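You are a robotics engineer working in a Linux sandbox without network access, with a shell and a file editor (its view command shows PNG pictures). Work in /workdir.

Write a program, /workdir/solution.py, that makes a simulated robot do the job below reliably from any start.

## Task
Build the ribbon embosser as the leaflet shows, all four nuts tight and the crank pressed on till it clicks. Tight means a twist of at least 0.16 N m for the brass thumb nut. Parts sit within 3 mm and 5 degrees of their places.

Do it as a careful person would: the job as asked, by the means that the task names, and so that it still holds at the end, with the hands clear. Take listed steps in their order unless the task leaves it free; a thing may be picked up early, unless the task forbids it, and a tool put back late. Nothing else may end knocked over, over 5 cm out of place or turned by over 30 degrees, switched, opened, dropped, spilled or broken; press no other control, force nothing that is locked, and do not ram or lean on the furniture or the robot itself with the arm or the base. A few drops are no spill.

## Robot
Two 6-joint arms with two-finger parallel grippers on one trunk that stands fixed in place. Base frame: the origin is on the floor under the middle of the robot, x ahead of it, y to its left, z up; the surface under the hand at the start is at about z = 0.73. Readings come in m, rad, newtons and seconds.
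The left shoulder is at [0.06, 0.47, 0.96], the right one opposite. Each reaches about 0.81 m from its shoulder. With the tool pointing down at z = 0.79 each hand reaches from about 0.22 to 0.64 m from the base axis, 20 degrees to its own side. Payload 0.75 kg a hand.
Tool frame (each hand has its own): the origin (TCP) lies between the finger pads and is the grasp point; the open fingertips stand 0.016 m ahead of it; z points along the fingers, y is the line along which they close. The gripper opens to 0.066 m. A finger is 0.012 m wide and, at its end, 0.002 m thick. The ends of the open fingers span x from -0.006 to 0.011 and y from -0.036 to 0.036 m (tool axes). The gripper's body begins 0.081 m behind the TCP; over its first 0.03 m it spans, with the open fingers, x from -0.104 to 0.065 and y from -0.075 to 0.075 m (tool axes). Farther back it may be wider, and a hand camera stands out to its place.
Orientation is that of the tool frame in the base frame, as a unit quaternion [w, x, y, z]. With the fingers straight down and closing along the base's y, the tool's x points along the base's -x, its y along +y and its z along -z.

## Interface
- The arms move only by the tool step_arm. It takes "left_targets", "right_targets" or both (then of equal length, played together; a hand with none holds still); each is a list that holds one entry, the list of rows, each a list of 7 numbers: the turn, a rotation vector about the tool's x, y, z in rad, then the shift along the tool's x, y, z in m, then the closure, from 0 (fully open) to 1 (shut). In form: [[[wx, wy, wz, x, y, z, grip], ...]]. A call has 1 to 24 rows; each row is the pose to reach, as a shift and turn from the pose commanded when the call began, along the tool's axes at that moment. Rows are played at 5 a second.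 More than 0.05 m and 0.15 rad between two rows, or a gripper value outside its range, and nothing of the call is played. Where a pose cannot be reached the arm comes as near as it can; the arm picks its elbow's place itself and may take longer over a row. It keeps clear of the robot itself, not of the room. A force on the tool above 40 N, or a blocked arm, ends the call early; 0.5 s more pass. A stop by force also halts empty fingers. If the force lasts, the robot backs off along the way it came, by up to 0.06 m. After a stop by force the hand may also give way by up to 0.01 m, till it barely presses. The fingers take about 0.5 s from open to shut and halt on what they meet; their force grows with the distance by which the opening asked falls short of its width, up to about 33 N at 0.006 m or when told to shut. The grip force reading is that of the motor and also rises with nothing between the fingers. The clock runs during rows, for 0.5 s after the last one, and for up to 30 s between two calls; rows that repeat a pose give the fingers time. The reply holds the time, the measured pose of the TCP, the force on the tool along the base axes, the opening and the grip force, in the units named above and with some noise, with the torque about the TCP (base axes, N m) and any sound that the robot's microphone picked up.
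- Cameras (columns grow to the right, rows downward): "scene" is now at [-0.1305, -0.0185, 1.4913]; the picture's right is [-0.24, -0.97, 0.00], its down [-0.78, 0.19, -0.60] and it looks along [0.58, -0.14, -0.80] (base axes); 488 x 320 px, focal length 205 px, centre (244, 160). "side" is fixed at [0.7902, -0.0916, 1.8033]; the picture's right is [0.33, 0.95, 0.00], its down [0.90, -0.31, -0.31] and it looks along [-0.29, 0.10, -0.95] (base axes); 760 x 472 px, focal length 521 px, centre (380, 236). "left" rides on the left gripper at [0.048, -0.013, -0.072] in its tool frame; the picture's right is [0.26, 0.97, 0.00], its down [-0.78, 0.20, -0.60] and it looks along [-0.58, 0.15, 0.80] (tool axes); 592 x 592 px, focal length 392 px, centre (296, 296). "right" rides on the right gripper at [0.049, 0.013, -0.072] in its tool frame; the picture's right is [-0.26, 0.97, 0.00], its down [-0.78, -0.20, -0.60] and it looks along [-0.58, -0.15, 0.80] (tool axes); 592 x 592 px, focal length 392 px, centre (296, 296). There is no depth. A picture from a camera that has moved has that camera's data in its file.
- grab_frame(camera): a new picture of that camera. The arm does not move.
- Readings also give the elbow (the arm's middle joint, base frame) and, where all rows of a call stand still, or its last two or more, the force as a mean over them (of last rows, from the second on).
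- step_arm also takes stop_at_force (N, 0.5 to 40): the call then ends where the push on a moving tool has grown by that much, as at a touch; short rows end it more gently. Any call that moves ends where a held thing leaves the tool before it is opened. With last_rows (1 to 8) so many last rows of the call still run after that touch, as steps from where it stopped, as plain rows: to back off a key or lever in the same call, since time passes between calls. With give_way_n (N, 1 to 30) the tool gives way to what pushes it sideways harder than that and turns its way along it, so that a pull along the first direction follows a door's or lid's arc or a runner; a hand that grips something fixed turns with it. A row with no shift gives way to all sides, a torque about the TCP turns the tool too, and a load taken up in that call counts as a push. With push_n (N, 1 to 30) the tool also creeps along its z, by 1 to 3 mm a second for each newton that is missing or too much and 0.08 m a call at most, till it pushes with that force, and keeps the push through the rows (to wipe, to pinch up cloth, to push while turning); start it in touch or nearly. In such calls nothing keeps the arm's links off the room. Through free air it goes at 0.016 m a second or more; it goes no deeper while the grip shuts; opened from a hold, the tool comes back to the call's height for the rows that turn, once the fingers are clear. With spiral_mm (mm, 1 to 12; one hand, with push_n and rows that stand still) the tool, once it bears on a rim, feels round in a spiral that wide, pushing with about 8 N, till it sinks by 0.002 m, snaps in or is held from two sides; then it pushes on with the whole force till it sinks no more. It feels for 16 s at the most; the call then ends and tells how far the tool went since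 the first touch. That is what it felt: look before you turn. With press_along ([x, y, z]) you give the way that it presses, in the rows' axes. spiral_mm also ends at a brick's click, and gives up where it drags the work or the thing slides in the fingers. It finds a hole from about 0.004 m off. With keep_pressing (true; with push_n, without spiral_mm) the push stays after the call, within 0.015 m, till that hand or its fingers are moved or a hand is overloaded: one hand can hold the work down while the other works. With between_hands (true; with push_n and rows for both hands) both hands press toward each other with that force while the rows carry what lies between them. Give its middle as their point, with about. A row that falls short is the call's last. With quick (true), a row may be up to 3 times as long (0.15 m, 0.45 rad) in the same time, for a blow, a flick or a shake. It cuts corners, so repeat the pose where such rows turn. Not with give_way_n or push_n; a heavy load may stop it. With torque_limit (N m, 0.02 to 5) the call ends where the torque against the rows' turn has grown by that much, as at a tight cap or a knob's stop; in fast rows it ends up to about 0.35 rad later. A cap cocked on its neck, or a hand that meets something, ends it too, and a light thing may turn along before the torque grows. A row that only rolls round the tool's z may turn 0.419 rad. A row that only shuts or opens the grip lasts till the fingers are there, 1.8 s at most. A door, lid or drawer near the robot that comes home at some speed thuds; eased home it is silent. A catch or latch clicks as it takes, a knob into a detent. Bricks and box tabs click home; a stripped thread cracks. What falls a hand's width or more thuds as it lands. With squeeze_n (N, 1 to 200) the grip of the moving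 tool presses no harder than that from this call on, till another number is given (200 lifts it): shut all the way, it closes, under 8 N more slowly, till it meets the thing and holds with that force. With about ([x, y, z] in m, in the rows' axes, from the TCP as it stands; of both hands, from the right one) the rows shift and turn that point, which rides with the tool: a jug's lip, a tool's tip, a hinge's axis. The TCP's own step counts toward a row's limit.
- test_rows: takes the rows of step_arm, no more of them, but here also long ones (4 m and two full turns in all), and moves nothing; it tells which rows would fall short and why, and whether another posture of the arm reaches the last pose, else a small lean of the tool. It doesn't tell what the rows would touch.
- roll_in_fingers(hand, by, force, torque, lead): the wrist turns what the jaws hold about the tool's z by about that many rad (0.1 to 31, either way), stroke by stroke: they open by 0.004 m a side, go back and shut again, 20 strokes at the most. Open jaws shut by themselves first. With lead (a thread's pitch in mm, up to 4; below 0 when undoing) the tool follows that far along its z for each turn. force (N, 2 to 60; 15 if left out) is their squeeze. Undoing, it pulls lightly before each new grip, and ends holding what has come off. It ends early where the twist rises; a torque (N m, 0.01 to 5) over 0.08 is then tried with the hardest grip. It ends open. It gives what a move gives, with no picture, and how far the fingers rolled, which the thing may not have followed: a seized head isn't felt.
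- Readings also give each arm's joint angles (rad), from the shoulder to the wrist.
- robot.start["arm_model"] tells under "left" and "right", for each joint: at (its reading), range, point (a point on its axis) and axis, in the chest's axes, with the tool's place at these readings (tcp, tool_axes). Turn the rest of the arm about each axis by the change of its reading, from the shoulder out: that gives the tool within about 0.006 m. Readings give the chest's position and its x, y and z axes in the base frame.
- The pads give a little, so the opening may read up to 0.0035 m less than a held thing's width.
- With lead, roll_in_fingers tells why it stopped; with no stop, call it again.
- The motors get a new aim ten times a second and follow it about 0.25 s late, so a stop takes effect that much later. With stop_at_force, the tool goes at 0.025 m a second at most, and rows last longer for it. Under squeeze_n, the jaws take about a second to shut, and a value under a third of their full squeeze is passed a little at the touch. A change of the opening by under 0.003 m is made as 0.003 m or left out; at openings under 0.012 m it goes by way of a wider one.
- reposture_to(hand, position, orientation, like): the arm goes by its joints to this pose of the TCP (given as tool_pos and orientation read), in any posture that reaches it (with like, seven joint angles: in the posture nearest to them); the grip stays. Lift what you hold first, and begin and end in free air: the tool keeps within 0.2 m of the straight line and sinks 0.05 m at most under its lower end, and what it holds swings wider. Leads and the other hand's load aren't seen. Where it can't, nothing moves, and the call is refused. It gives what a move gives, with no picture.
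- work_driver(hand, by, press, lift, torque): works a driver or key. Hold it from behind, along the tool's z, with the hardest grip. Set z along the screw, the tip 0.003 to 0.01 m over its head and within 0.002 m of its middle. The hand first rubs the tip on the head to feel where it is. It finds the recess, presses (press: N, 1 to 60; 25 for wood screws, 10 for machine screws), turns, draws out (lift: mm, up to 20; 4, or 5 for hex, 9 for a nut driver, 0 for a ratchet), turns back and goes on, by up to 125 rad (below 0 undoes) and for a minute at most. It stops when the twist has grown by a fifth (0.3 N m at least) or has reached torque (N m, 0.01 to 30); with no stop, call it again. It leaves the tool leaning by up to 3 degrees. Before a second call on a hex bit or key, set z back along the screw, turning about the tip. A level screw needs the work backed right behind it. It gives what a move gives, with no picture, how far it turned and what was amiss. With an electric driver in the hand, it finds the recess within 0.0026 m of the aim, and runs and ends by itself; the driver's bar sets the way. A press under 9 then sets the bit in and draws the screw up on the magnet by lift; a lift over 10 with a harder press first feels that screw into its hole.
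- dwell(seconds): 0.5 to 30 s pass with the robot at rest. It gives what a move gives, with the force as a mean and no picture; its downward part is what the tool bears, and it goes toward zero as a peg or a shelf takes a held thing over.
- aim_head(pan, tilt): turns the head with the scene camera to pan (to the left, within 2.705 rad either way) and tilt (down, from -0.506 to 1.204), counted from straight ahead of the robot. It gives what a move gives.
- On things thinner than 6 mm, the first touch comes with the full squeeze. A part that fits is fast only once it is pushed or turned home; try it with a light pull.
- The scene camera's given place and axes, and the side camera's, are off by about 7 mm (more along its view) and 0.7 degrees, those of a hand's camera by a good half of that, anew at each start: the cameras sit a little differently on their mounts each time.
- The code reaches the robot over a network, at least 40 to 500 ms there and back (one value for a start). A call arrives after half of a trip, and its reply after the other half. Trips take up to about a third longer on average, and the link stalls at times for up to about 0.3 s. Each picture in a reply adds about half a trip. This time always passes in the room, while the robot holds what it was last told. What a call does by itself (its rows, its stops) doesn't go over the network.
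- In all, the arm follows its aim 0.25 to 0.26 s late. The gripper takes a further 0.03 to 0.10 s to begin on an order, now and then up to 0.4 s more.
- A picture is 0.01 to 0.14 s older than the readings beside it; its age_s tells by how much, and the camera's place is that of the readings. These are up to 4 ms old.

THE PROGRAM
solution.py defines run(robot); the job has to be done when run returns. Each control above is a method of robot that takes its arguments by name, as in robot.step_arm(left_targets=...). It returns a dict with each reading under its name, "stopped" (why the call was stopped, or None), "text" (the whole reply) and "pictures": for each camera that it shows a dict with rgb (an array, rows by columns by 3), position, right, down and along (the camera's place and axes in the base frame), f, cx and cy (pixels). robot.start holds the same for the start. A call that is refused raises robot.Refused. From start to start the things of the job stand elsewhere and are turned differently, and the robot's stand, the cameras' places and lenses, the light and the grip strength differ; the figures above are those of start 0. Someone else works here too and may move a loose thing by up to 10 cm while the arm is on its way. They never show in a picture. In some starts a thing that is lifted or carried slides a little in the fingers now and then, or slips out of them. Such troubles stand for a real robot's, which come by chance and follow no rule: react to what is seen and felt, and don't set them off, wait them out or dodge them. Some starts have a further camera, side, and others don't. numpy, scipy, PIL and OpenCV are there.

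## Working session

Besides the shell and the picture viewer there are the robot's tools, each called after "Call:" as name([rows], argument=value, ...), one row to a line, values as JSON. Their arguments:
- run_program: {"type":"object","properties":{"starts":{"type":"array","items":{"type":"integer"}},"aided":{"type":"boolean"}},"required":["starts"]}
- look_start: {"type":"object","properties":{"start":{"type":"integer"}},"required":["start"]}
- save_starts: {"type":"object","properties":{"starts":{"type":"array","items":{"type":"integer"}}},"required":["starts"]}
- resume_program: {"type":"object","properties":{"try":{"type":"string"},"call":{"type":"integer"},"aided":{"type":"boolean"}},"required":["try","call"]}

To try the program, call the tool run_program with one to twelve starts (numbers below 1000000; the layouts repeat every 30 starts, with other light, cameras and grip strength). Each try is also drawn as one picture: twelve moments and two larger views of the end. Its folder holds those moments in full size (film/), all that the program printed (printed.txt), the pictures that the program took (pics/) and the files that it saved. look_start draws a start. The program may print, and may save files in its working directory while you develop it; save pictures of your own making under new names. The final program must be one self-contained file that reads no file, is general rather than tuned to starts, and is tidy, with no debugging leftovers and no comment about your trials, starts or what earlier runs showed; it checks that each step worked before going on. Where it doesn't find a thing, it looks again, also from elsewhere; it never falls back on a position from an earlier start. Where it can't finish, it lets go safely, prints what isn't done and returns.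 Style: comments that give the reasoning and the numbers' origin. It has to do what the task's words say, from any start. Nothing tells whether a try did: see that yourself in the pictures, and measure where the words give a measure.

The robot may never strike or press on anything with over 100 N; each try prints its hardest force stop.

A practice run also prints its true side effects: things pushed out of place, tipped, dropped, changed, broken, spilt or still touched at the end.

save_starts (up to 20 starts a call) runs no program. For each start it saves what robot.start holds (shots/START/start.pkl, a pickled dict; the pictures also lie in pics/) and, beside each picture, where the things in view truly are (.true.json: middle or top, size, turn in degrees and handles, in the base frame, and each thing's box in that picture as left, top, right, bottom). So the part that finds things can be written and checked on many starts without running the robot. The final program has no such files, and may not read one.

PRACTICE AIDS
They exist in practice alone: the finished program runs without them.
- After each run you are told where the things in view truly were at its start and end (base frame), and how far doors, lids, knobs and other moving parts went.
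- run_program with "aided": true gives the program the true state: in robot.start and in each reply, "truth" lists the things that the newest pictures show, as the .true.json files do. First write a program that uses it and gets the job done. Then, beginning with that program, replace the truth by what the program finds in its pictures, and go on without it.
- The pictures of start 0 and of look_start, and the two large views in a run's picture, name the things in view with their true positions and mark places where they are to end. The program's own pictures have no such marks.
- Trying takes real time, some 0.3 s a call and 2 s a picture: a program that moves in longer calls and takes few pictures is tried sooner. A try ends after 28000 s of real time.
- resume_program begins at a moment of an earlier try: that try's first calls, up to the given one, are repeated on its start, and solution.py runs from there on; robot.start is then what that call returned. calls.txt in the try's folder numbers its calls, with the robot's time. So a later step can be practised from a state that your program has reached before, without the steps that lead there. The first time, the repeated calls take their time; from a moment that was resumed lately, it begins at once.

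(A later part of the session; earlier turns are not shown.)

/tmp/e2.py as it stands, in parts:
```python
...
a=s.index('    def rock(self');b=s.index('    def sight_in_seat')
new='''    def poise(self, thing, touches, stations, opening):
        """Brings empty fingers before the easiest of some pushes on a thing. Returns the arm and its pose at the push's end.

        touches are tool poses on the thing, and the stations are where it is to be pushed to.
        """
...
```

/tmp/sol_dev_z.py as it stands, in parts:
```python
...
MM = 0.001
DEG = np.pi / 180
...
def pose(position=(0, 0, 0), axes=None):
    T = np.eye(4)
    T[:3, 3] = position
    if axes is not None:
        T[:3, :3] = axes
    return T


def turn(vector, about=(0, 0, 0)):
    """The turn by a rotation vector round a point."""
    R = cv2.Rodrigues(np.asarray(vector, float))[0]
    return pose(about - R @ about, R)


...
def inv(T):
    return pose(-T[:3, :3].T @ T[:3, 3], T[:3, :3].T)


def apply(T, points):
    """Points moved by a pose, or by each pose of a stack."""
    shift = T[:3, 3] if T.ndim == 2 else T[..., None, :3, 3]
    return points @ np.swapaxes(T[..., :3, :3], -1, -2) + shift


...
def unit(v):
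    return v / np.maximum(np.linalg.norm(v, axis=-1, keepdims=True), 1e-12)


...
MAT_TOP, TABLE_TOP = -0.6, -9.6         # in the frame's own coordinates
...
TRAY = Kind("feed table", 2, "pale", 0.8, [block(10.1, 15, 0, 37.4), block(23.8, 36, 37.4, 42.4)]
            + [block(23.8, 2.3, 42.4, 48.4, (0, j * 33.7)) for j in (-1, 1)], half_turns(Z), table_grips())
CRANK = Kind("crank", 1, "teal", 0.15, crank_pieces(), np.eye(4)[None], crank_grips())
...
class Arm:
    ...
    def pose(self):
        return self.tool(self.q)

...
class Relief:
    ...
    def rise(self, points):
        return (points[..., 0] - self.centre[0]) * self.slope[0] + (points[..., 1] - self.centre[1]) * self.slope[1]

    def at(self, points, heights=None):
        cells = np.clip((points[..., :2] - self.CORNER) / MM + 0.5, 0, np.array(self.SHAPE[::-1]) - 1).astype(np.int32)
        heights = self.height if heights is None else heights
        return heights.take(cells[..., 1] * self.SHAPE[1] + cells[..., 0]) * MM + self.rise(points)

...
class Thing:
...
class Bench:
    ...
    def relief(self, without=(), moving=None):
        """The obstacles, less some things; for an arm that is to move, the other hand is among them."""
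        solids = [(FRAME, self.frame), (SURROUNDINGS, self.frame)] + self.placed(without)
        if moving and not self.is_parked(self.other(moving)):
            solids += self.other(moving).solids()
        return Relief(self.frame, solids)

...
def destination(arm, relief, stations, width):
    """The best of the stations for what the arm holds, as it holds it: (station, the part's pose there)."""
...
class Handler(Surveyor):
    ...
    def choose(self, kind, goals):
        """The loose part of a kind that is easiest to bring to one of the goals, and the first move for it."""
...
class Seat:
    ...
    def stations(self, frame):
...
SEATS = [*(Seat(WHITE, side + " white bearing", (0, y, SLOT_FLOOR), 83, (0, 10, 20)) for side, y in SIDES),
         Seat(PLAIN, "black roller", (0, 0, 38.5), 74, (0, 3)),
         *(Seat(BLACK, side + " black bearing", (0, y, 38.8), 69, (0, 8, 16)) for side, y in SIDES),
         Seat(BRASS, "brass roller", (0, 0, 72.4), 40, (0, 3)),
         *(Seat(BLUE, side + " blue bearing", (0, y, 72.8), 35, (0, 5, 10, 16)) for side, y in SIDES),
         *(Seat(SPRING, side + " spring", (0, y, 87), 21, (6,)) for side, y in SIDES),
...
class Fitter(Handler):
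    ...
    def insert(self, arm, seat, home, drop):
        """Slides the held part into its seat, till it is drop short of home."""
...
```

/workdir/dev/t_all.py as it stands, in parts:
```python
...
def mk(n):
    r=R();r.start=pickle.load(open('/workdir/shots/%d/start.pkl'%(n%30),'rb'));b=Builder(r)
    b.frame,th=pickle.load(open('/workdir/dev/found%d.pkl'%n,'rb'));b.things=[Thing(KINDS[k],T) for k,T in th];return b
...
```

```bash
cd /workdir; export OMP_NUM_THREADS=1; cat dev/t_all.py; cat src/m_nuts.py
```

```text
# offline planning of all seats from surveyed poses
import sys;sys.path.insert(0,'/workdir/dev')
from util import *
globals().update(load('z'))
class R: pass
def mk(n):
    r=R();r.start=pickle.load(open('/workdir/shots/%d/start.pkl'%(n%30),'rb'));b=Builder(r)
    b.frame,th=pickle.load(open('/workdir/dev/found%d.pkl'%n,'rb'));b.things=[Thing(KINDS[k],T) for k,T in th];return b
if __name__=='__main__':
  for n in map(int,sys.argv[1:]):
    b=mk(n);out=[];t0=time.time()
    for seat in SEATS:
        goals=seat.stations(b.frame);s=seat.kind.name[:3]+':'
        for hop in range(5):
            try: t,a,g,sy,st=b.choose(seat.kind,goals)
            except Trouble: s+='FAIL';t=b.loose(seat.kind)[0] if b.loose(seat.kind) else None;break
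            tool=t.pose@t.kind.grips[g,sy];s+='%s%d'%(a.side[0].upper(),np.arccos(min(1,-tool[2,2]))/DEG)
            if st in goals: s+='g%d'%goals.index(st) if goals.index(st) else '';break
            a.held=t,inv(t.kind.grips[g,sy]);a.width=t.kind.widths[g];t.pose=destination(a,b.relief(),[st],a.width)[1];a.held=None;s+='>'
        if t: t.seat=seat.pose
        if seat.kind is NUT and t:
            a,tools=best_stroke(b.arms,b.relief([t]),b.frame@seat.pose);s+='[%s%.0f/%d]'%(a.side[0],np.arccos(-tools[0][2,2])/DEG,5*len(tools)-5)
        out.append(s)
    print(n,(b.frame[:2,3]*1e3).round(),'%.0fs'%(time.time()-t0),' '.join(out),flush=True)


# ---------------------------------------------------------------- the nuts
# Few studs can be reached with the hand upright, so the whole hand swings round the stud, stroke
# by stroke, leaning as much as it must.

PITCH, THREAD = 1 * MM, 6.3 * MM        # a nut slides down its stud till it is this far over the bar
# N m. The task asks for 0.16 and the mean of two readings is good to 0.02. The nut has eight
# corners, which take more than 0.27 to force the hardest grip apart.
TIGHT, TIGHT_ENOUGH, FORCING = 0.24, 0.19, 0.27
GAUGE_ERROR = 1.4 * MM                  # a nut that is down may seem to stand this high
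STROKE_STEP, STROKE_OPENING = 7.5 * DEG, 36 * MM        # a step is just short of the largest turn of a row
STROKE_GRIPS = [grip for grip, *_ in pinches((0, 0, 8.5), Y, 25, -Z, range(0, 61, 10), 2.5)]


def best_stroke(arms, relief, place):
    """The arm, and its tool poses step by step, for the best clockwise stroke round a nut at that place."""
    options, points = [], finger_points(STROKE_OPENING)
    for arm, grip in itertools.product(arms, STROKE_GRIPS):
        tools = place @ spins(2, -np.arange(70) * STROKE_STEP) @ grip
        q = arm.joints(tools)
        pace = np.abs(np.diff(q, axis=0, prepend=q[:1])).max(1) / STROKE_STEP        # of the fastest joint
        costs = np.maximum(strain(q), strain(arm.joints(pose(THREAD * Z) @ tools))) + 0.1 * pace
        costs[(pace > 3) | ~relief.clear(tools, points, 0)] = np.inf
        ends = np.where(strain(arm.joints(tools @ pose(-APPROACH * Z))) < np.inf, 0, np.inf)
        for steps in range(6, 23, 2):                   # as many as one call has rows for
            total = np.lib.stride_tricks.sliding_window_view(costs, steps + 1).mean(1) + ends[:-steps] + ends[steps:]
            k = total.argmin()
            options.append((total[k] + 14 / steps + 0.8 * (1 + grip[2, 2]), arm, tools[k:k + steps + 1]))
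    cost, arm, tools = min(options, key=lambda option: option[0])
    if not np.isfinite(cost):
        raise Trouble("neither hand can turn that nut")
    return arm, tools


def twist(arm):
    """The torque on a nut between the fingers, as the wrist's roll feels it: that joint has hardly any friction."""
    along = arm.pose[:3, 2]
    return arm.reply[arm.side + "_wrist_torque"] @ along / along[2]


class NutRunner(Fitter):
    def gauge(self, arm, thing, seat, height):
        """Sees how high a nut that is on its stud, at about that height, stands over the bar, and its shift from home."""
        view = arm.look()
        frame = self.frame_as_seen(arm, view, seat.pose[:3, 3])
        guess = frame @ pose(height * Z) @ seat.pose
        fit = find(view, NUT.solid, guess, spread(guess, np.array([0.5, 0.5, 2]) * MM, 0.5 * DEG), self.neighbours(thing, frame))
        if fit.score < 0.25:
            raise Trouble("the %s isn't seen on its stud" % seat.name)
        return (inv(frame @ seat.pose) @ fit.pose)[2, 3], fit.pose[:3, 3] - (self.frame @ seat.pose)[:3, 3]

    @staticmethod
    def tighten(arm, path):
        """Makes a stroke bit by bit, and ends it once the nut is tight. Returns the highest twist felt."""
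        arm.grip(0)
        highest, narrowest = 0.0, arm.width
        for bit in path.reshape(-1, 2, 6):
            arm.follow((bit, FAST), free=False)
            felt, narrowest = twist(arm), min(narrowest, arm.width)
            if arm.width > narrowest + 0.9 * MM:
                felt = FORCING
            elif felt > max(highest, TIGHT_ENOUGH):
                arm.grip(0)
                felt = (felt + twist(arm)) / 2
            highest = max(highest, felt)
            if highest > TIGHT:
                break
        return highest

    def screw_down(self, thing, seat):
        """Turns a nut down its thread, with a look after every few strokes, till it is tight on the bar."""
        height = (apply(inv(self.frame), thing.middle) - apply(seat.pose, NUT.middle))[2]
        thing.seat, reached, hard_strokes, slipped = seat.pose, 0.0, 0, False
        arm, tools = best_stroke(self.arms, self.relief([thing]), self.frame @ seat.pose)
        descent = PITCH * (len(tools) - 1) * STROKE_STEP / (2 * np.pi)

        def done():
            return reached > (TIGHT if hard_strokes < 3 else TIGHT_ENOUGH)

        for _ in range(9):
            if apart(arm.pose, tools[0])[0] > 20 * MM or arm.adrift:
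                self.park(self.other(arm))
                arm.opening = STROKE_OPENING
                self.travel(arm, arm.joints(pose(height * Z) @ tools[0] @ pose(-APPROACH * Z)))
                arm.follow((arm.line(pose(height * Z) @ tools[0] @ pose(-15 * MM * Z)), SLOW))
            height, shift = self.gauge(arm, thing, seat, height)
            if height > 1.5 * GAUGE_ERROR:
                reached, hard_strokes = 0.0, 0
            if done():
                arm.draw_back()
                return
            arm.reach(pose(shift) @ tools[0])
            try:
                for _ in range(int(np.ceil(2.4 * MM / descent))):
                    # The hand bears down a little, and more on a nut that has yet to reach the thread.
                    path = arm.joints(pose(shift - (1.5 * MM + max(height - THREAD, 0)) * Z) @ tools[1:])
                    if height - descent > GAUGE_ERROR and not slipped:
                        arm.opening = 0
                        arm.follow((path, FAST), free=False, wait=1)
                    else:
                        felt = self.tighten(arm, path)
                        reached, hard_strokes = max(reached, felt), hard_strokes + (felt > 0.1)
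                        arm.grip(STROKE_OPENING)
                    sunk = np.clip(height + 0.3 * MM, 0, descent)
                    height, shift, arm.opening = height - sunk, shift - sunk * Z, STROKE_OPENING
                    back = arm.joints(pose(shift) @ tools)
                    arm.follow((back[max(np.abs(back - arm.q).sum(1).argmin() - 1, 0)::-1], FAST), wait=1)
                    if done():
                        break
            except Stopped:
                slipped = True
                arm.grip(STROKE_OPENING)
                arm.draw_back()
        raise Trouble("the %s doesn't get tight" % seat.name)
```

```bash
cd /workdir; export OMP_NUM_THREADS=1; cat > dev/t_drop.py <<'EOF'
# can a part that has fallen at a random place be had?
import sys;sys.path.insert(0,'/workdir/dev')
from t_all import *
def fallen(b,rng,si,near):
    seat=SEATS[si];k=seat.kind
    b.things=[Thing(s.kind,b.frame@s.pose) for s in SEATS[:si]]
    for t,s in zip(b.things,SEATS): t.seat=s.pose
    rel=b.relief()
    while True:
        xy=rng.uniform([-120,-140],[130,140]) if near else rng.uniform([-150,-300],[130,300])
        if k in(TRAY,CRANK): xy[1]=-abs(xy[1]) if rng.random()<.8 else xy[1]
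        r=rng.integers(len(k.rests));T=b.frame@pose(np.r_[xy,MAT_TOP]*MM)@turn(rng.uniform(0,7)*Z)@k.rests[r]
        p=apply(T,k.points)
        if (rel.at(p)<apply(b.frame,MAT_TOP*MM*Z)[2]+rel.rise(p)+2*MM).all(): break
    t=Thing(k,T);b.things.append(t);return seat,t,xy,r
if __name__=='__main__':
  rng=np.random.default_rng(int(sys.argv[1]));t00=time.time()
  while time.time()-t00<float(sys.argv[2]):
    n=rng.choice([0,22,27,35,66,103,137,170,206,238,249]);b=mk(n);si=rng.choice([1,4,7,9,11,15,17,17,17,18,18])
    seat,t,xy,r=fallen(b,rng,si,True);t0=time.time()
    try: b.choose(seat.kind,seat.stations(b.frame));ok='ok'
    except Trouble: ok='FAIL'
    print(ok,seat.kind.name,'frame',(b.frame[:2,3]*1e3).round(),'at',xy.round(),'rest',r,'%.0fs'%(time.time()-t0),flush=True)
EOF
(python3 dev/t_drop.py 1 200 > /tmp/d1.txt &  python3 dev/t_drop.py 2 200 > /tmp/d2.txt; wait); cat /tmp/d1.txt /tmp/d2.txt | awk '{print $2,$3,$1}' | sort | uniq -c; grep -h FAIL /tmp/d[12].txt | sort
```

```text
     14 black middle FAIL
     49 black middle ok
     33 blue upper FAIL
     31 blue upper ok
     48 bridge bar FAIL
     15 bridge bar ok
     61 crank frame FAIL
     36 crank frame ok
     34 feed table FAIL
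    112 feed table ok
     12 red spring FAIL
     39 red spring ok
     14 thumb nut FAIL
     35 thumb nut ok
     25 white lower FAIL
     25 white lower ok
FAIL black middle bearing frame [ 557. -150.] at [ 97. -72.] rest 1 0s
FAIL black middle bearing frame [ 557. -150.] at [124.  21.] rest 0 0s
FAIL black middle bearing frame [457.  -4.] at [115. -25.] rest 2 0s
FAIL black middle bearing frame [457.  -4.] at [91. 32.] rest 1 0s
FAIL black middle bearing frame [460.  -2.] at [ 129. -131.] rest 0 0s
FAIL black middle bearing frame [514. -47.] at [122.   4.] rest 0 0s
FAIL black middle bearing frame [554.  -4.] at [  44. -129.] rest 1 0s
FAIL black middle bearing frame [558.  50.] at [ -27. -103.] rest 2 0s
FAIL black middle bearing frame [558.  50.] at [129. -17.] rest 1 0s
FAIL black middle bearing frame [560. -46.] at [  67. -121.] rest 0 0s
FAIL black middle bearing frame [561. -98.] at [ 55. 138.] rest 2 0s
FAIL black middle bearing frame [561. -98.] at [ 88. 129.] rest 1 0s
FAIL black middle bearing frame [561. -98.] at [ 90. 107.] rest 1 0s
FAIL black middle bearing frame [562.  -3.] at [  40. -117.] rest 1 0s
FAIL blue upper bearing frame [ 557. -150.] at [-61. 133.] rest 4 0s
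FAIL blue upper bearing frame [457.  -4.] at [-100.  135.] rest 3 3s
FAIL blue upper bearing frame [457.  -4.] at [104. -63.] rest 5 0s
FAIL blue upper bearing frame [457.  -4.] at [118.  66.] rest 0 0s
FAIL blue upper bearing frame [457.  -4.] at [92. 57.] rest 1 0s
FAIL blue upper bearing frame [460.  -2.] at [  88. -113.] rest 4 0s
FAIL blue upper bearing frame [460.  -2.] at [-110.   88.] rest 3 3s
FAIL blue upper bearing frame [460.  -2.] at [-90. -55.] rest 3 2s
FAIL blue upper bearing frame [460.  -2.] at [124.  63.] rest 2 0s
FAIL blue upper bearing frame [460.  -2.] at [92. 30.] rest 1 0s
FAIL blue upper bearing frame [466. -44.] at [ 56. 122.] rest 2 0s
FAIL blue upper bearing frame [466. -44.] at [101.  50.] rest 2 0s
FAIL blue upper bearing frame [466. -44.] at [112.  -4.] rest 5 0s
FAIL blue upper bearing frame [514. -47.] at [ 81. -86.] rest 2 0s
FAIL blue upper bearing frame [514. -47.] at [103. -72.] rest 2 0s
FAIL blue upper bearing frame [554.  -4.] at [  81. -133.] rest 5 0s
FAIL blue upper bearing frame [554.  -4.] at [ 95. -19.] rest 5 0s
FAIL blue upper bearing frame [554.  -4.] at [118.  13.] rest 5 0s
FAIL blue upper bearing frame [558.  50.] at [ 32. 133.] rest 5 0s
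FAIL blue upper bearing frame [558.  50.] at [-106.  -81.] rest 3 2s
FAIL blue upper bearing frame [558.  50.] at [115.  33.] rest 4 0s
FAIL blue upper bearing frame [558.  50.] at [117. 102.] rest 1 0s
FAIL blue upper bearing frame [560. -46.] at [ -50. -131.] rest 3 2s
FAIL blue upper bearing frame [560. -46.] at [-51. 132.] rest 3 2s
FAIL blue upper bearing frame [560. -46.] at [-89. 135.] rest 5 0s
FAIL blue upper bearing frame [560. -46.] at [112. -20.] rest 0 0s
FAIL blue upper bearing frame [561. -98.] at [ 38. 131.] rest 5 0s
FAIL blue upper bearing frame [561. -98.] at [ 60. 103.] rest 0 0s
FAIL blue upper bearing frame [561. -98.] at [ 81. 131.] rest 1 0s
FAIL blue upper bearing frame [561. -98.] at [127.  27.] rest 5 0s
FAIL blue upper bearing frame [562.  -3.] at [-102.   45.] rest 5 0s
FAIL blue upper bearing frame [562.  -3.] at [108. -94.] rest 5 0s
FAIL blue upper bearing frame [562.  -3.] at [93. 22.] rest 0 0s
FAIL bridge bar frame [ 557. -150.] at [  86. -117.] rest 1 0s
FAIL bridge bar frame [ 557. -150.] at [121.  -8.] rest 0 0s
FAIL bridge bar frame [457.  -4.] at [105.  61.] rest 1 0s
FAIL bridge bar frame [457.  -4.] at [118. 106.] rest 1 0s
FAIL bridge bar frame [457.  -4.] at [120.  41.] rest 1 0s
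FAIL bridge bar frame [457.  -4.] at [79. 81.] rest 0 0s
FAIL bridge bar frame [460.  -2.] at [  -1. -127.] rest 1 0s
FAIL bridge bar frame [460.  -2.] at [  75. -125.] rest 1 0s
FAIL bridge bar frame [460.  -2.] at [ 95. 127.] rest 1 0s
FAIL bridge bar frame [460.  -2.] at [108.  87.] rest 0 0s
FAIL bridge bar frame [466. -44.] at [ 22. 129.] rest 1 0s
FAIL bridge bar frame [466. -44.] at [ 54. 130.] rest 1 0s
FAIL bridge bar frame [466. -44.] at [ 76. -90.] rest 1 0s
FAIL bridge bar frame [466. -44.] at [103. -72.] rest 1 0s
FAIL bridge bar frame [514. -47.] at [  12. -139.] rest 1 0s
FAIL bridge bar frame [514. -47.] at [-94. -99.] rest 1 0s
FAIL bridge bar frame [514. -47.] at [108.  66.] rest 0 0s
FAIL bridge bar frame [514. -47.] at [110.  -5.] rest 0 0s
FAIL bridge bar frame [514. -47.] at [128. 116.] rest 1 0s
FAIL bridge bar frame [514. -47.] at [62. 97.] rest 0 0s
FAIL bridge bar frame [554.  -4.] at [-118. -129.] rest 1 0s
FAIL bridge bar frame [554.  -4.] at [121. -88.] rest 0 0s
FAIL bridge bar frame [558.  50.] at [ -62. -128.] rest 1 0s
FAIL bridge bar frame [558.  50.] at [-26. 102.] rest 0 0s
FAIL bridge bar frame [558.  50.] at [-76.  83.] rest 1 0s
FAIL bridge bar frame [558.  50.] at [-83. -93.] rest 1 0s
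FAIL bridge bar frame [558.  50.] at [102. -58.] rest 0 0s
FAIL bridge bar frame [558.  50.] at [115.   3.] rest 1 0s
FAIL bridge bar frame [560. -46.] at [  98. -103.] rest 0 0s
FAIL bridge bar frame [560. -46.] at [ -12. -136.] rest 1 0s
FAIL bridge bar frame [560. -46.] at [ -75. -118.] rest 1 0s
FAIL bridge bar frame [560. -46.] at [ -80. -138.] rest 1 0s
FAIL bridge bar frame [560. -46.] at [-20. 121.] rest 0 0s
FAIL bridge bar frame [560. -46.] at [101.  15.] rest 1 0s
FAIL bridge bar frame [560. -46.] at [107. 116.] rest 1 0s
FAIL bridge bar frame [560. -46.] at [120. 114.] rest 1 0s
FAIL bridge bar frame [560. -46.] at [95. 65.] rest 0 0s
FAIL bridge bar frame [561. -98.] at [ 89. -32.] rest 1 0s
FAIL bridge bar frame [561. -98.] at [-66. 108.] rest 1 0s
FAIL bridge bar frame [562.  -3.] at [  49. -104.] rest 0 0s
FAIL bridge bar frame [562.  -3.] at [  55. -104.] rest 0 0s
FAIL bridge bar frame [562.  -3.] at [  78. -126.] rest 0 0s
FAIL bridge bar frame [562.  -3.] at [  99. -124.] rest 1 0s
FAIL bridge bar frame [562.  -3.] at [ 65. 124.] rest 1 0s
FAIL bridge bar frame [562.  -3.] at [-115.   91.] rest 1 0s
FAIL bridge bar frame [562.  -3.] at [-29. 101.] rest 0 0s
FAIL bridge bar frame [562.  -3.] at [114. -83.] rest 0 0s
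FAIL bridge bar frame [562.  -3.] at [116.  74.] rest 1 0s
FAIL crank frame [ 557. -150.] at [  67. -135.] rest 7 0s
FAIL crank frame [ 557. -150.] at [-107.  -42.] rest 2 0s
FAIL crank frame [ 557. -150.] at [-108.  -78.] rest 7 0s
FAIL crank frame [ 557. -150.] at [105. -33.] rest 6 0s
FAIL crank frame [457.  -4.] at [  82. -110.] rest 5 0s
FAIL crank frame [457.  -4.] at [ 120. -100.] rest 3 0s
FAIL crank frame [457.  -4.] at [-101. -121.] rest 1 1s
FAIL crank frame [457.  -4.] at [-115.  -94.] rest 2 0s
FAIL crank frame [457.  -4.] at [-118. -121.] rest 4 1s
FAIL crank frame [457.  -4.] at [101. -83.] rest 0 0s
FAIL crank frame [457.  -4.] at [102. -68.] rest 5 0s
FAIL crank frame [460.  -2.] at [  42. -114.] rest 7 0s
FAIL crank frame [460.  -2.] at [  55. -124.] rest 3 0s
FAIL crank frame [460.  -2.] at [ -34. -137.] rest 7 0s
FAIL crank frame [460.  -2.] at [ 97. -88.] rest 4 0s
FAIL crank frame [460.  -2.] at [112. -68.] rest 7 0s
FAIL crank frame [466. -44.] at [  10. -125.] rest 7 0s
FAIL crank frame [466. -44.] at [  42. -124.] rest 7 0s
FAIL crank frame [466. -44.] at [  73. -126.] rest 1 0s
FAIL crank frame [466. -44.] at [  94. -119.] rest 5 0s
FAIL crank frame [466. -44.] at [  95. -133.] rest 7 0s
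FAIL crank frame [466. -44.] at [ 100. -120.] rest 5 0s
FAIL crank frame [466. -44.] at [ 78. 132.] rest 3 0s
FAIL crank frame [466. -44.] at [-93. -63.] rest 7 0s
FAIL crank frame [466. -44.] at [120. -63.] rest 3 0s
FAIL crank frame [514. -47.] at [  16. -133.] rest 5 0s
FAIL crank frame [514. -47.] at [  26. -127.] rest 0 0s
FAIL crank frame [514. -47.] at [  28. -135.] rest 0 0s
FAIL crank frame [514. -47.] at [  45. -117.] rest 3 0s
FAIL crank frame [514. -47.] at [-119.   72.] rest 1 0s
FAIL crank frame [514. -47.] at [116.  87.] rest 2 0s
FAIL crank frame [554.  -4.] at [  14. -139.] rest 1 0s
FAIL crank frame [554.  -4.] at [  77. -125.] rest 7 0s
FAIL crank frame [554.  -4.] at [ -49. -127.] rest 5 0s
FAIL crank frame [554.  -4.] at [ -71. -130.] rest 7 0s
FAIL crank frame [554.  -4.] at [ 13. 133.] rest 5 0s
FAIL crank frame [554.  -4.] at [116. -71.] rest 5 0s
FAIL crank frame [558.  50.] at [  34. -130.] rest 2 0s
FAIL crank frame [558.  50.] at [ 106. -133.] rest 2 0s
FAIL crank frame [558.  50.] at [ 107. -104.] rest 7 0s
FAIL crank frame [558.  50.] at [ 111. -139.] rest 2 0s
FAIL crank frame [558.  50.] at [-103.  -16.] rest 1 0s
FAIL crank frame [558.  50.] at [-117.   -9.] rest 6 0s
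FAIL crank frame [558.  50.] at [-119.  -96.] rest 7 0s
FAIL crank frame [558.  50.] at [103. -55.] rest 6 0s
FAIL crank frame [558.  50.] at [106.  41.] rest 5 0s
FAIL crank frame [560. -46.] at [  16. -131.] rest 7 0s
FAIL crank frame [560. -46.] at [  37. -135.] rest 0 0s
FAIL crank frame [560. -46.] at [108. -76.] rest 1 0s
FAIL crank frame [560. -46.] at [112.  -2.] rest 5 0s
FAIL crank frame [560. -46.] at [117.  -3.] rest 1 0s
FAIL crank frame [561. -98.] at [   9. -139.] rest 5 0s
FAIL crank frame [561. -98.] at [  69. -118.] rest 7 0s
FAIL crank frame [561. -98.] at [-108. -115.] rest 2 0s
FAIL crank frame [561. -98.] at [-114.  -49.] rest 2 0s
FAIL crank frame [561. -98.] at [-97. -69.] rest 5 0s
FAIL crank frame [561. -98.] at [128. -35.] rest 1 0s
FAIL crank frame [562.  -3.] at [  -2. -116.] rest 5 0s
FAIL crank frame [562.  -3.] at [ 70. -97.] rest 7 0s
FAIL crank frame [562.  -3.] at [-109.  -92.] rest 7 0s
FAIL crank frame [562.  -3.] at [-110. -110.] rest 2 0s
FAIL feed table frame [ 557. -150.] at [ 101. -116.] rest 3 1s
FAIL feed table frame [ 557. -150.] at [ 106. -113.] rest 3 1s
FAIL feed table frame [ 557. -150.] at [-113. -109.] rest 3 1s
FAIL feed table frame [ 557. -150.] at [110.  96.] rest 2 1s
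FAIL feed table frame [457.  -4.] at [  40. -127.] rest 3 1s
FAIL feed table frame [457.  -4.] at [  95. -107.] rest 3 1s
FAIL feed table frame [457.  -4.] at [ -50. -135.] rest 3 1s
FAIL feed table frame [457.  -4.] at [ 61. 124.] rest 3 1s
FAIL feed table frame [457.  -4.] at [-103.  -30.] rest 3 1s
FAIL feed table frame [457.  -4.] at [-104.   94.] rest 3 1s
FAIL feed table frame [457.  -4.] at [104. -12.] rest 3 1s
FAIL feed table frame [457.  -4.] at [117. -32.] rest 3 1s
FAIL feed table frame [460.  -2.] at [ -95. -118.] rest 3 1s
FAIL feed table frame [460.  -2.] at [-63. 136.] rest 3 1s
FAIL feed table frame [460.  -2.] at [116. -23.] rest 1 1s
FAIL feed table frame [466. -44.] at [ -83. -137.] rest 3 1s
FAIL feed table frame [466. -44.] at [ 85. 124.] rest 3 1s
FAIL feed table frame [466. -44.] at [-115. -126.] rest 3 1s
FAIL feed table frame [514. -47.] at [-119.  -45.] rest 3 1s
FAIL feed table frame [514. -47.] at [-119. -124.] rest 3 1s
FAIL feed table frame [554.  -4.] at [ 104. -137.] rest 3 1s
FAIL feed table frame [554.  -4.] at [-106. -131.] rest 3 1s
FAIL feed table frame [554.  -4.] at [106.  -2.] rest 1 1s
FAIL feed table frame [558.  50.] at [117. -37.] rest 2 1s
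FAIL feed table frame [560. -46.] at [  53. -113.] rest 3 1s
FAIL feed table frame [560. -46.] at [110. -68.] rest 3 1s
FAIL feed table frame [561. -98.] at [ -96. -101.] rest 3 1s
FAIL feed table frame [561. -98.] at [109. -48.] rest 3 1s
FAIL feed table frame [562.  -3.] at [-104.  -92.] rest 3 1s
FAIL feed table frame [562.  -3.] at [-116.  -55.] rest 3 1s
FAIL feed table frame [562.  -3.] at [-97. -64.] rest 3 1s
FAIL feed table frame [562.  -3.] at [108. -99.] rest 3 1s
FAIL feed table frame [562.  -3.] at [109. -53.] rest 3 0s
FAIL feed table frame [562.  -3.] at [114. -88.] rest 2 1s
FAIL red spring frame [ 557. -150.] at [65. 99.] rest 0 2s
FAIL red spring frame [ 557. -150.] at [84. 74.] rest 0 2s
FAIL red spring frame [457.  -4.] at [117. -29.] rest 0 3s
FAIL red spring frame [460.  -2.] at [123.  32.] rest 1 3s
FAIL red spring frame [554.  -4.] at [109.  55.] rest 0 1s
FAIL red spring frame [558.  50.] at [ 82. -51.] rest 0 1s
FAIL red spring frame [558.  50.] at [109.  64.] rest 1 1s
FAIL red spring frame [558.  50.] at [127.  40.] rest 1 1s
FAIL red spring frame [560. -46.] at [126. -24.] rest 0 1s
FAIL red spring frame [561. -98.] at [ 68. 124.] rest 1 1s
FAIL red spring frame [561. -98.] at [126. -53.] rest 1 2s
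FAIL red spring frame [562.  -3.] at [108. -96.] rest 1 2s
FAIL thumb nut frame [ 557. -150.] at [ 93. -27.] rest 0 1s
FAIL thumb nut frame [ 557. -150.] at [ 94. -27.] rest 0 2s
FAIL thumb nut frame [ 557. -150.] at [113. -41.] rest 0 1s
FAIL thumb nut frame [466. -44.] at [125.  62.] rest 0 1s
FAIL thumb nut frame [514. -47.] at [109.  37.] rest 0 1s
FAIL thumb nut frame [514. -47.] at [127. -26.] rest 1 1s
FAIL thumb nut frame [558.  50.] at [121.  41.] rest 0 1s
FAIL thumb nut frame [558.  50.] at [85. -5.] rest 1 1s
FAIL thumb nut frame [561. -98.] at [ 91. -76.] rest 1 1s
FAIL thumb nut frame [561. -98.] at [105. -62.] rest 0 1s
FAIL thumb nut frame [561. -98.] at [116.  51.] rest 1 1s
FAIL thumb nut frame [561. -98.] at [120.  94.] rest 1 0s
FAIL thumb nut frame [562.  -3.] at [113.  81.] rest 0 1s
FAIL thumb nut frame [562.  -3.] at [114.  12.] rest 1 1s
FAIL white lower bearing frame [ 557. -150.] at [  -3. -139.] rest 3 0s
FAIL white lower bearing frame [ 557. -150.] at [114. 136.] rest 3 0s
FAIL white lower bearing frame [457.  -4.] at [ -61. -109.] rest 3 0s
FAIL white lower bearing frame [457.  -4.] at [ 81. -76.] rest 0 0s
FAIL white lower bearing frame [457.  -4.] at [ 82. -36.] rest 2 0s
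FAIL white lower bearing frame [457.  -4.] at [ 89. -71.] rest 2 0s
FAIL white lower bearing frame [457.  -4.] at [82. 65.] rest 2 0s
FAIL white lower bearing frame [460.  -2.] at [ -68. -125.] rest 3 0s
FAIL white lower bearing frame [460.  -2.] at [ 87. 120.] rest 3 0s
FAIL white lower bearing frame [466. -44.] at [ 21. 112.] rest 3 0s
FAIL white lower bearing frame [514. -47.] at [  53. -110.] rest 3 0s
FAIL white lower bearing frame [514. -47.] at [-87.  88.] rest 3 0s
FAIL white lower bearing frame [514. -47.] at [-94. -30.] rest 3 0s
FAIL white lower bearing frame [514. -47.] at [105. 107.] rest 1 0s
FAIL white lower bearing frame [554.  -4.] at [  30. -128.] rest 3 0s
FAIL white lower bearing frame [554.  -4.] at [  98. -102.] rest 3 0s
FAIL white lower bearing frame [554.  -4.] at [110.  16.] rest 0 0s
FAIL white lower bearing frame [558.  50.] at [ 110. -134.] rest 0 0s
FAIL white lower bearing frame [558.  50.] at [-29. 128.] rest 3 0s
FAIL white lower bearing frame [558.  50.] at [-61. 116.] rest 3 0s
FAIL white lower bearing frame [558.  50.] at [114. 103.] rest 1 0s
FAIL white lower bearing frame [560. -46.] at [-99. -25.] rest 3 0s
FAIL white lower bearing frame [561. -98.] at [107.  49.] rest 2 0s
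FAIL white lower bearing frame [561. -98.] at [93.  7.] rest 1 0s
FAIL white lower bearing frame [562.  -3.] at [115.  -3.] rest 1 0s
```

```bash
cd /workdir; export OMP_NUM_THREADS=1; cat > dev/t_rest.py <<'EOF'
import sys;sys.path.insert(0,'/workdir/dev')
from t_all import *
def chain(b,seat,t):
    goals=seat.stations(b.frame);s=''
    for hop in range(6):
        try: t,a,g,sy,st=b.choose(seat.kind,goals)
        except Trouble: return s+'FAIL'
        tool=t.pose@t.kind.grips[g,sy];s+='%s%d'%(a.side[0].upper(),np.arccos(min(1,-tool[2,2]))/DEG)
        if st in goals: return s
        a.held=t,inv(t.kind.grips[g,sy]);a.width=t.kind.widths[g];t.pose=destination(a,b.relief(),[st],a.width)[1];a.held=None;s+='>'
    return s+'LOOP'
def solid_angle(k):
    # share of throws that come to each rest, by rolling downhill on the hull
    d=unit(np.random.default_rng(0).normal(size=(400,3)));C=k.solid.corners-k.middle
    for _ in range(400):
        i=(d@C.T).argmax(1);c=C[i];d=unit(d-0.02*unit(c-d*(c*d).sum(1)[:,None]))
    sc=np.array([(-d@(k.symmetries[:,:3,:3]@r[2,:3]).T).max(1) for r in k.rests])
    return np.bincount(np.where(sc.max(0)>0.97,sc.argmax(0),len(k.rests)),minlength=len(k.rests)+1)/400
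if __name__=='__main__':
  for si in map(int,sys.argv[1:]):
    seat=SEATS[si];k=seat.kind;p=solid_angle(k);print(k.name,'other %.2f'%p[-1],len(k.grips),'grips')
    for r,rest in enumerate(k.rests):
        out=[]
        for n,xy,yaw in((0,(-130,-150),0.3),(0,(-130,120),2),(22,(-20,-180),4),(22,(-140,0),5.3),(35,(20,190),1.2),(35,(-60,-200),3)):
            b=mk(n);b.things=[Thing(s.kind,b.frame@s.pose) for s in SEATS[:si]]
            for t,s in zip(b.things,SEATS): t.seat=s.pose
            t=Thing(k,b.frame@pose(np.r_[xy,MAT_TOP]*MM)@turn(yaw*Z)@rest);b.things.append(t);out.append(chain(b,seat,t))
        print('  rest',r,'up',rest[2,:3].round(2),'h %.1f'%(apply(rest,k.middle)[2]*1e3),'p %.2f'%p[r],' '.join(out),flush=True)
EOF
(python3 dev/t_rest.py 1 4 7 9 15 > /tmp/d1.txt &  python3 dev/t_rest.py 11 17 18 2 5 > /tmp/d2.txt; wait); cat /tmp/d1.txt /tmp/d2.txt
```

```text
white lower bearing other 0.00 62 grips
  rest 0 up [-0.  0.  1.] h 6.1 p 0.29 R50 L0>R49 R49 L0>R49 L50 R49
  rest 1 up [0. 1. 0.] h 11.7 p 0.24 R59>R49 L29>R49 R10>R59>R49 L50>R49 L0>L59>R50 R0>L59>R50
  rest 2 up [-1.  0.  0.] h 14.0 p 0.19 R19 L50>R49 R29 L0>R39 L40 R29
  rest 3 up [-0.  0. -1.] h 7.8 p 0.28 FAIL FAIL FAIL FAIL FAIL FAIL
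black middle bearing other 0.00 67 grips
  rest 0 up [-0.  0.  1.] h 17.0 p 0.23 R40 L0>R29 R59 L50 L50 R0
  rest 1 up [0. 1. 0.] h 11.7 p 0.42 R49>R30 L50>R29 R10>R50>R40 L50>R39 L49>R0 R50>R0
  rest 2 up [-1.  0.  0.] h 14.0 p 0.35 R50 L50>R30 R19 L20 L40 R49
blue upper bearing other 0.00 62 grips
  rest 0 up [-0.  0.  1.] h 8.3 p 0.24 R40 L0>R29 R49 L0>R39 L50 R0
  rest 1 up [ 0. -1.  0.] h 11.7 p 0.24 R40>R30 L50>R29 R10>L60>R39 L0>R59>R39 L49>R0 R50>R0
  rest 2 up [ 1. -0.  0.] h 14.0 p 0.19 R50 L0>R49 R9>R39 L20 L19 R40
  rest 3 up [ 0.   -0.78 -0.63] h 12.5 p 0.17 FAIL FAIL FAIL FAIL FAIL FAIL
  rest 4 up [-0.7   0.   -0.71] h 13.7 p 0.16 R4>R55 L4>R55 R55 L4>R55 L55 R55
  rest 5 up [-0.  0. -1.] h 17.5 p 0.00 FAIL FAIL FAIL FAIL FAIL FAIL
red spring other 0.00 72 grips
  rest 0 up [-0.  0.  1.] h 9.9 p 0.22 R29 R40 R39 R39 L49 R9
  rest 1 up [ 0.99  0.13 -0.  ] h 8.4 p 0.78 R21 L50>R29 R30 L21 L30 R40
thumb nut other 0.00 36 grips
  rest 0 up [-0.  0.  1.] h 6.3 p 0.56 R19 R40 R29 R29 L29 R0
  rest 1 up [-0.61  0.79  0.  ] h 12.2 p 0.44 R40 L40 R40 L40 L40 R40
bridge bar other 0.07 20 grips
  rest 0 up [-0.  0.  1.] h 5.2 p 0.63 R40 L0>R29 R49 L0>R39 L50 R9
  rest 1 up [0. 1. 0.] h 8.8 p 0.30 FAIL FAIL FAIL FAIL FAIL FAIL
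feed table other 0.00 525 grips
  rest 0 up [-0.  0.  1.] h 28.9 p 0.05 R50 R50 R56 R50 L50 R50
  rest 1 up [-0.    0.87  0.49] h 27.2 p 0.27 R12 L12 R12 L12 L12 R12
  rest 2 up [ 0.94 -0.    0.34] h 19.4 p 0.43 R62 R34 R20>L61 L48 L48>L50 R34
  rest 3 up [-0.  0. -1.] h 19.5 p 0.24 FAIL FAIL FAIL FAIL FAIL FAIL
crank other 0.01 60 grips
  rest 0 up [-0.  0.  1.] h 11.0 p 0.38 R19 L19>R20 R20 R20 FAIL R19
  rest 1 up [-0.36 -0.81  0.47] h 19.7 p 0.00 R18 L44>R20 R28 FAIL L36>R19 R36
  rest 2 up [0.59 0.77 0.24] h 18.9 p 0.02 FAIL FAIL FAIL FAIL FAIL FAIL
  rest 3 up [-0.4  -0.9   0.16] h 19.5 p 0.04 R55>R49 L53>R20 R44 L59>R44 L53>R19 R45
  rest 4 up [-0.4  -0.91 -0.05] h 19.5 p 0.06 R42>R56 L53>R20 R56 L51>R56 L60>R19 R49
  rest 5 up [ 0.6   0.79 -0.08] h 19.1 p 0.07 FAIL FAIL FAIL FAIL FAIL FAIL
  rest 6 up [-0.38 -0.87 -0.3 ] h 19.7 p 0.02 R47>R63 L37>R63 R63 L37>R63 L63>R19 R63
  rest 7 up [-0.  0. -1.] h 11.0 p 0.41 FAIL FAIL FAIL FAIL FAIL FAIL
black plain roller other 0.00 43 grips
  rest 0 up [ 0.13 -0.    0.99] h 16.7 p 1.00 R12 L12 R22>L12 L12 L12 R12
brass pattern roller other 0.00 63 grips
  rest 0 up [ 0.13 -0.    0.99] h 16.7 p 1.00 R21 L21 R22>L12 L7 L12 R7
```

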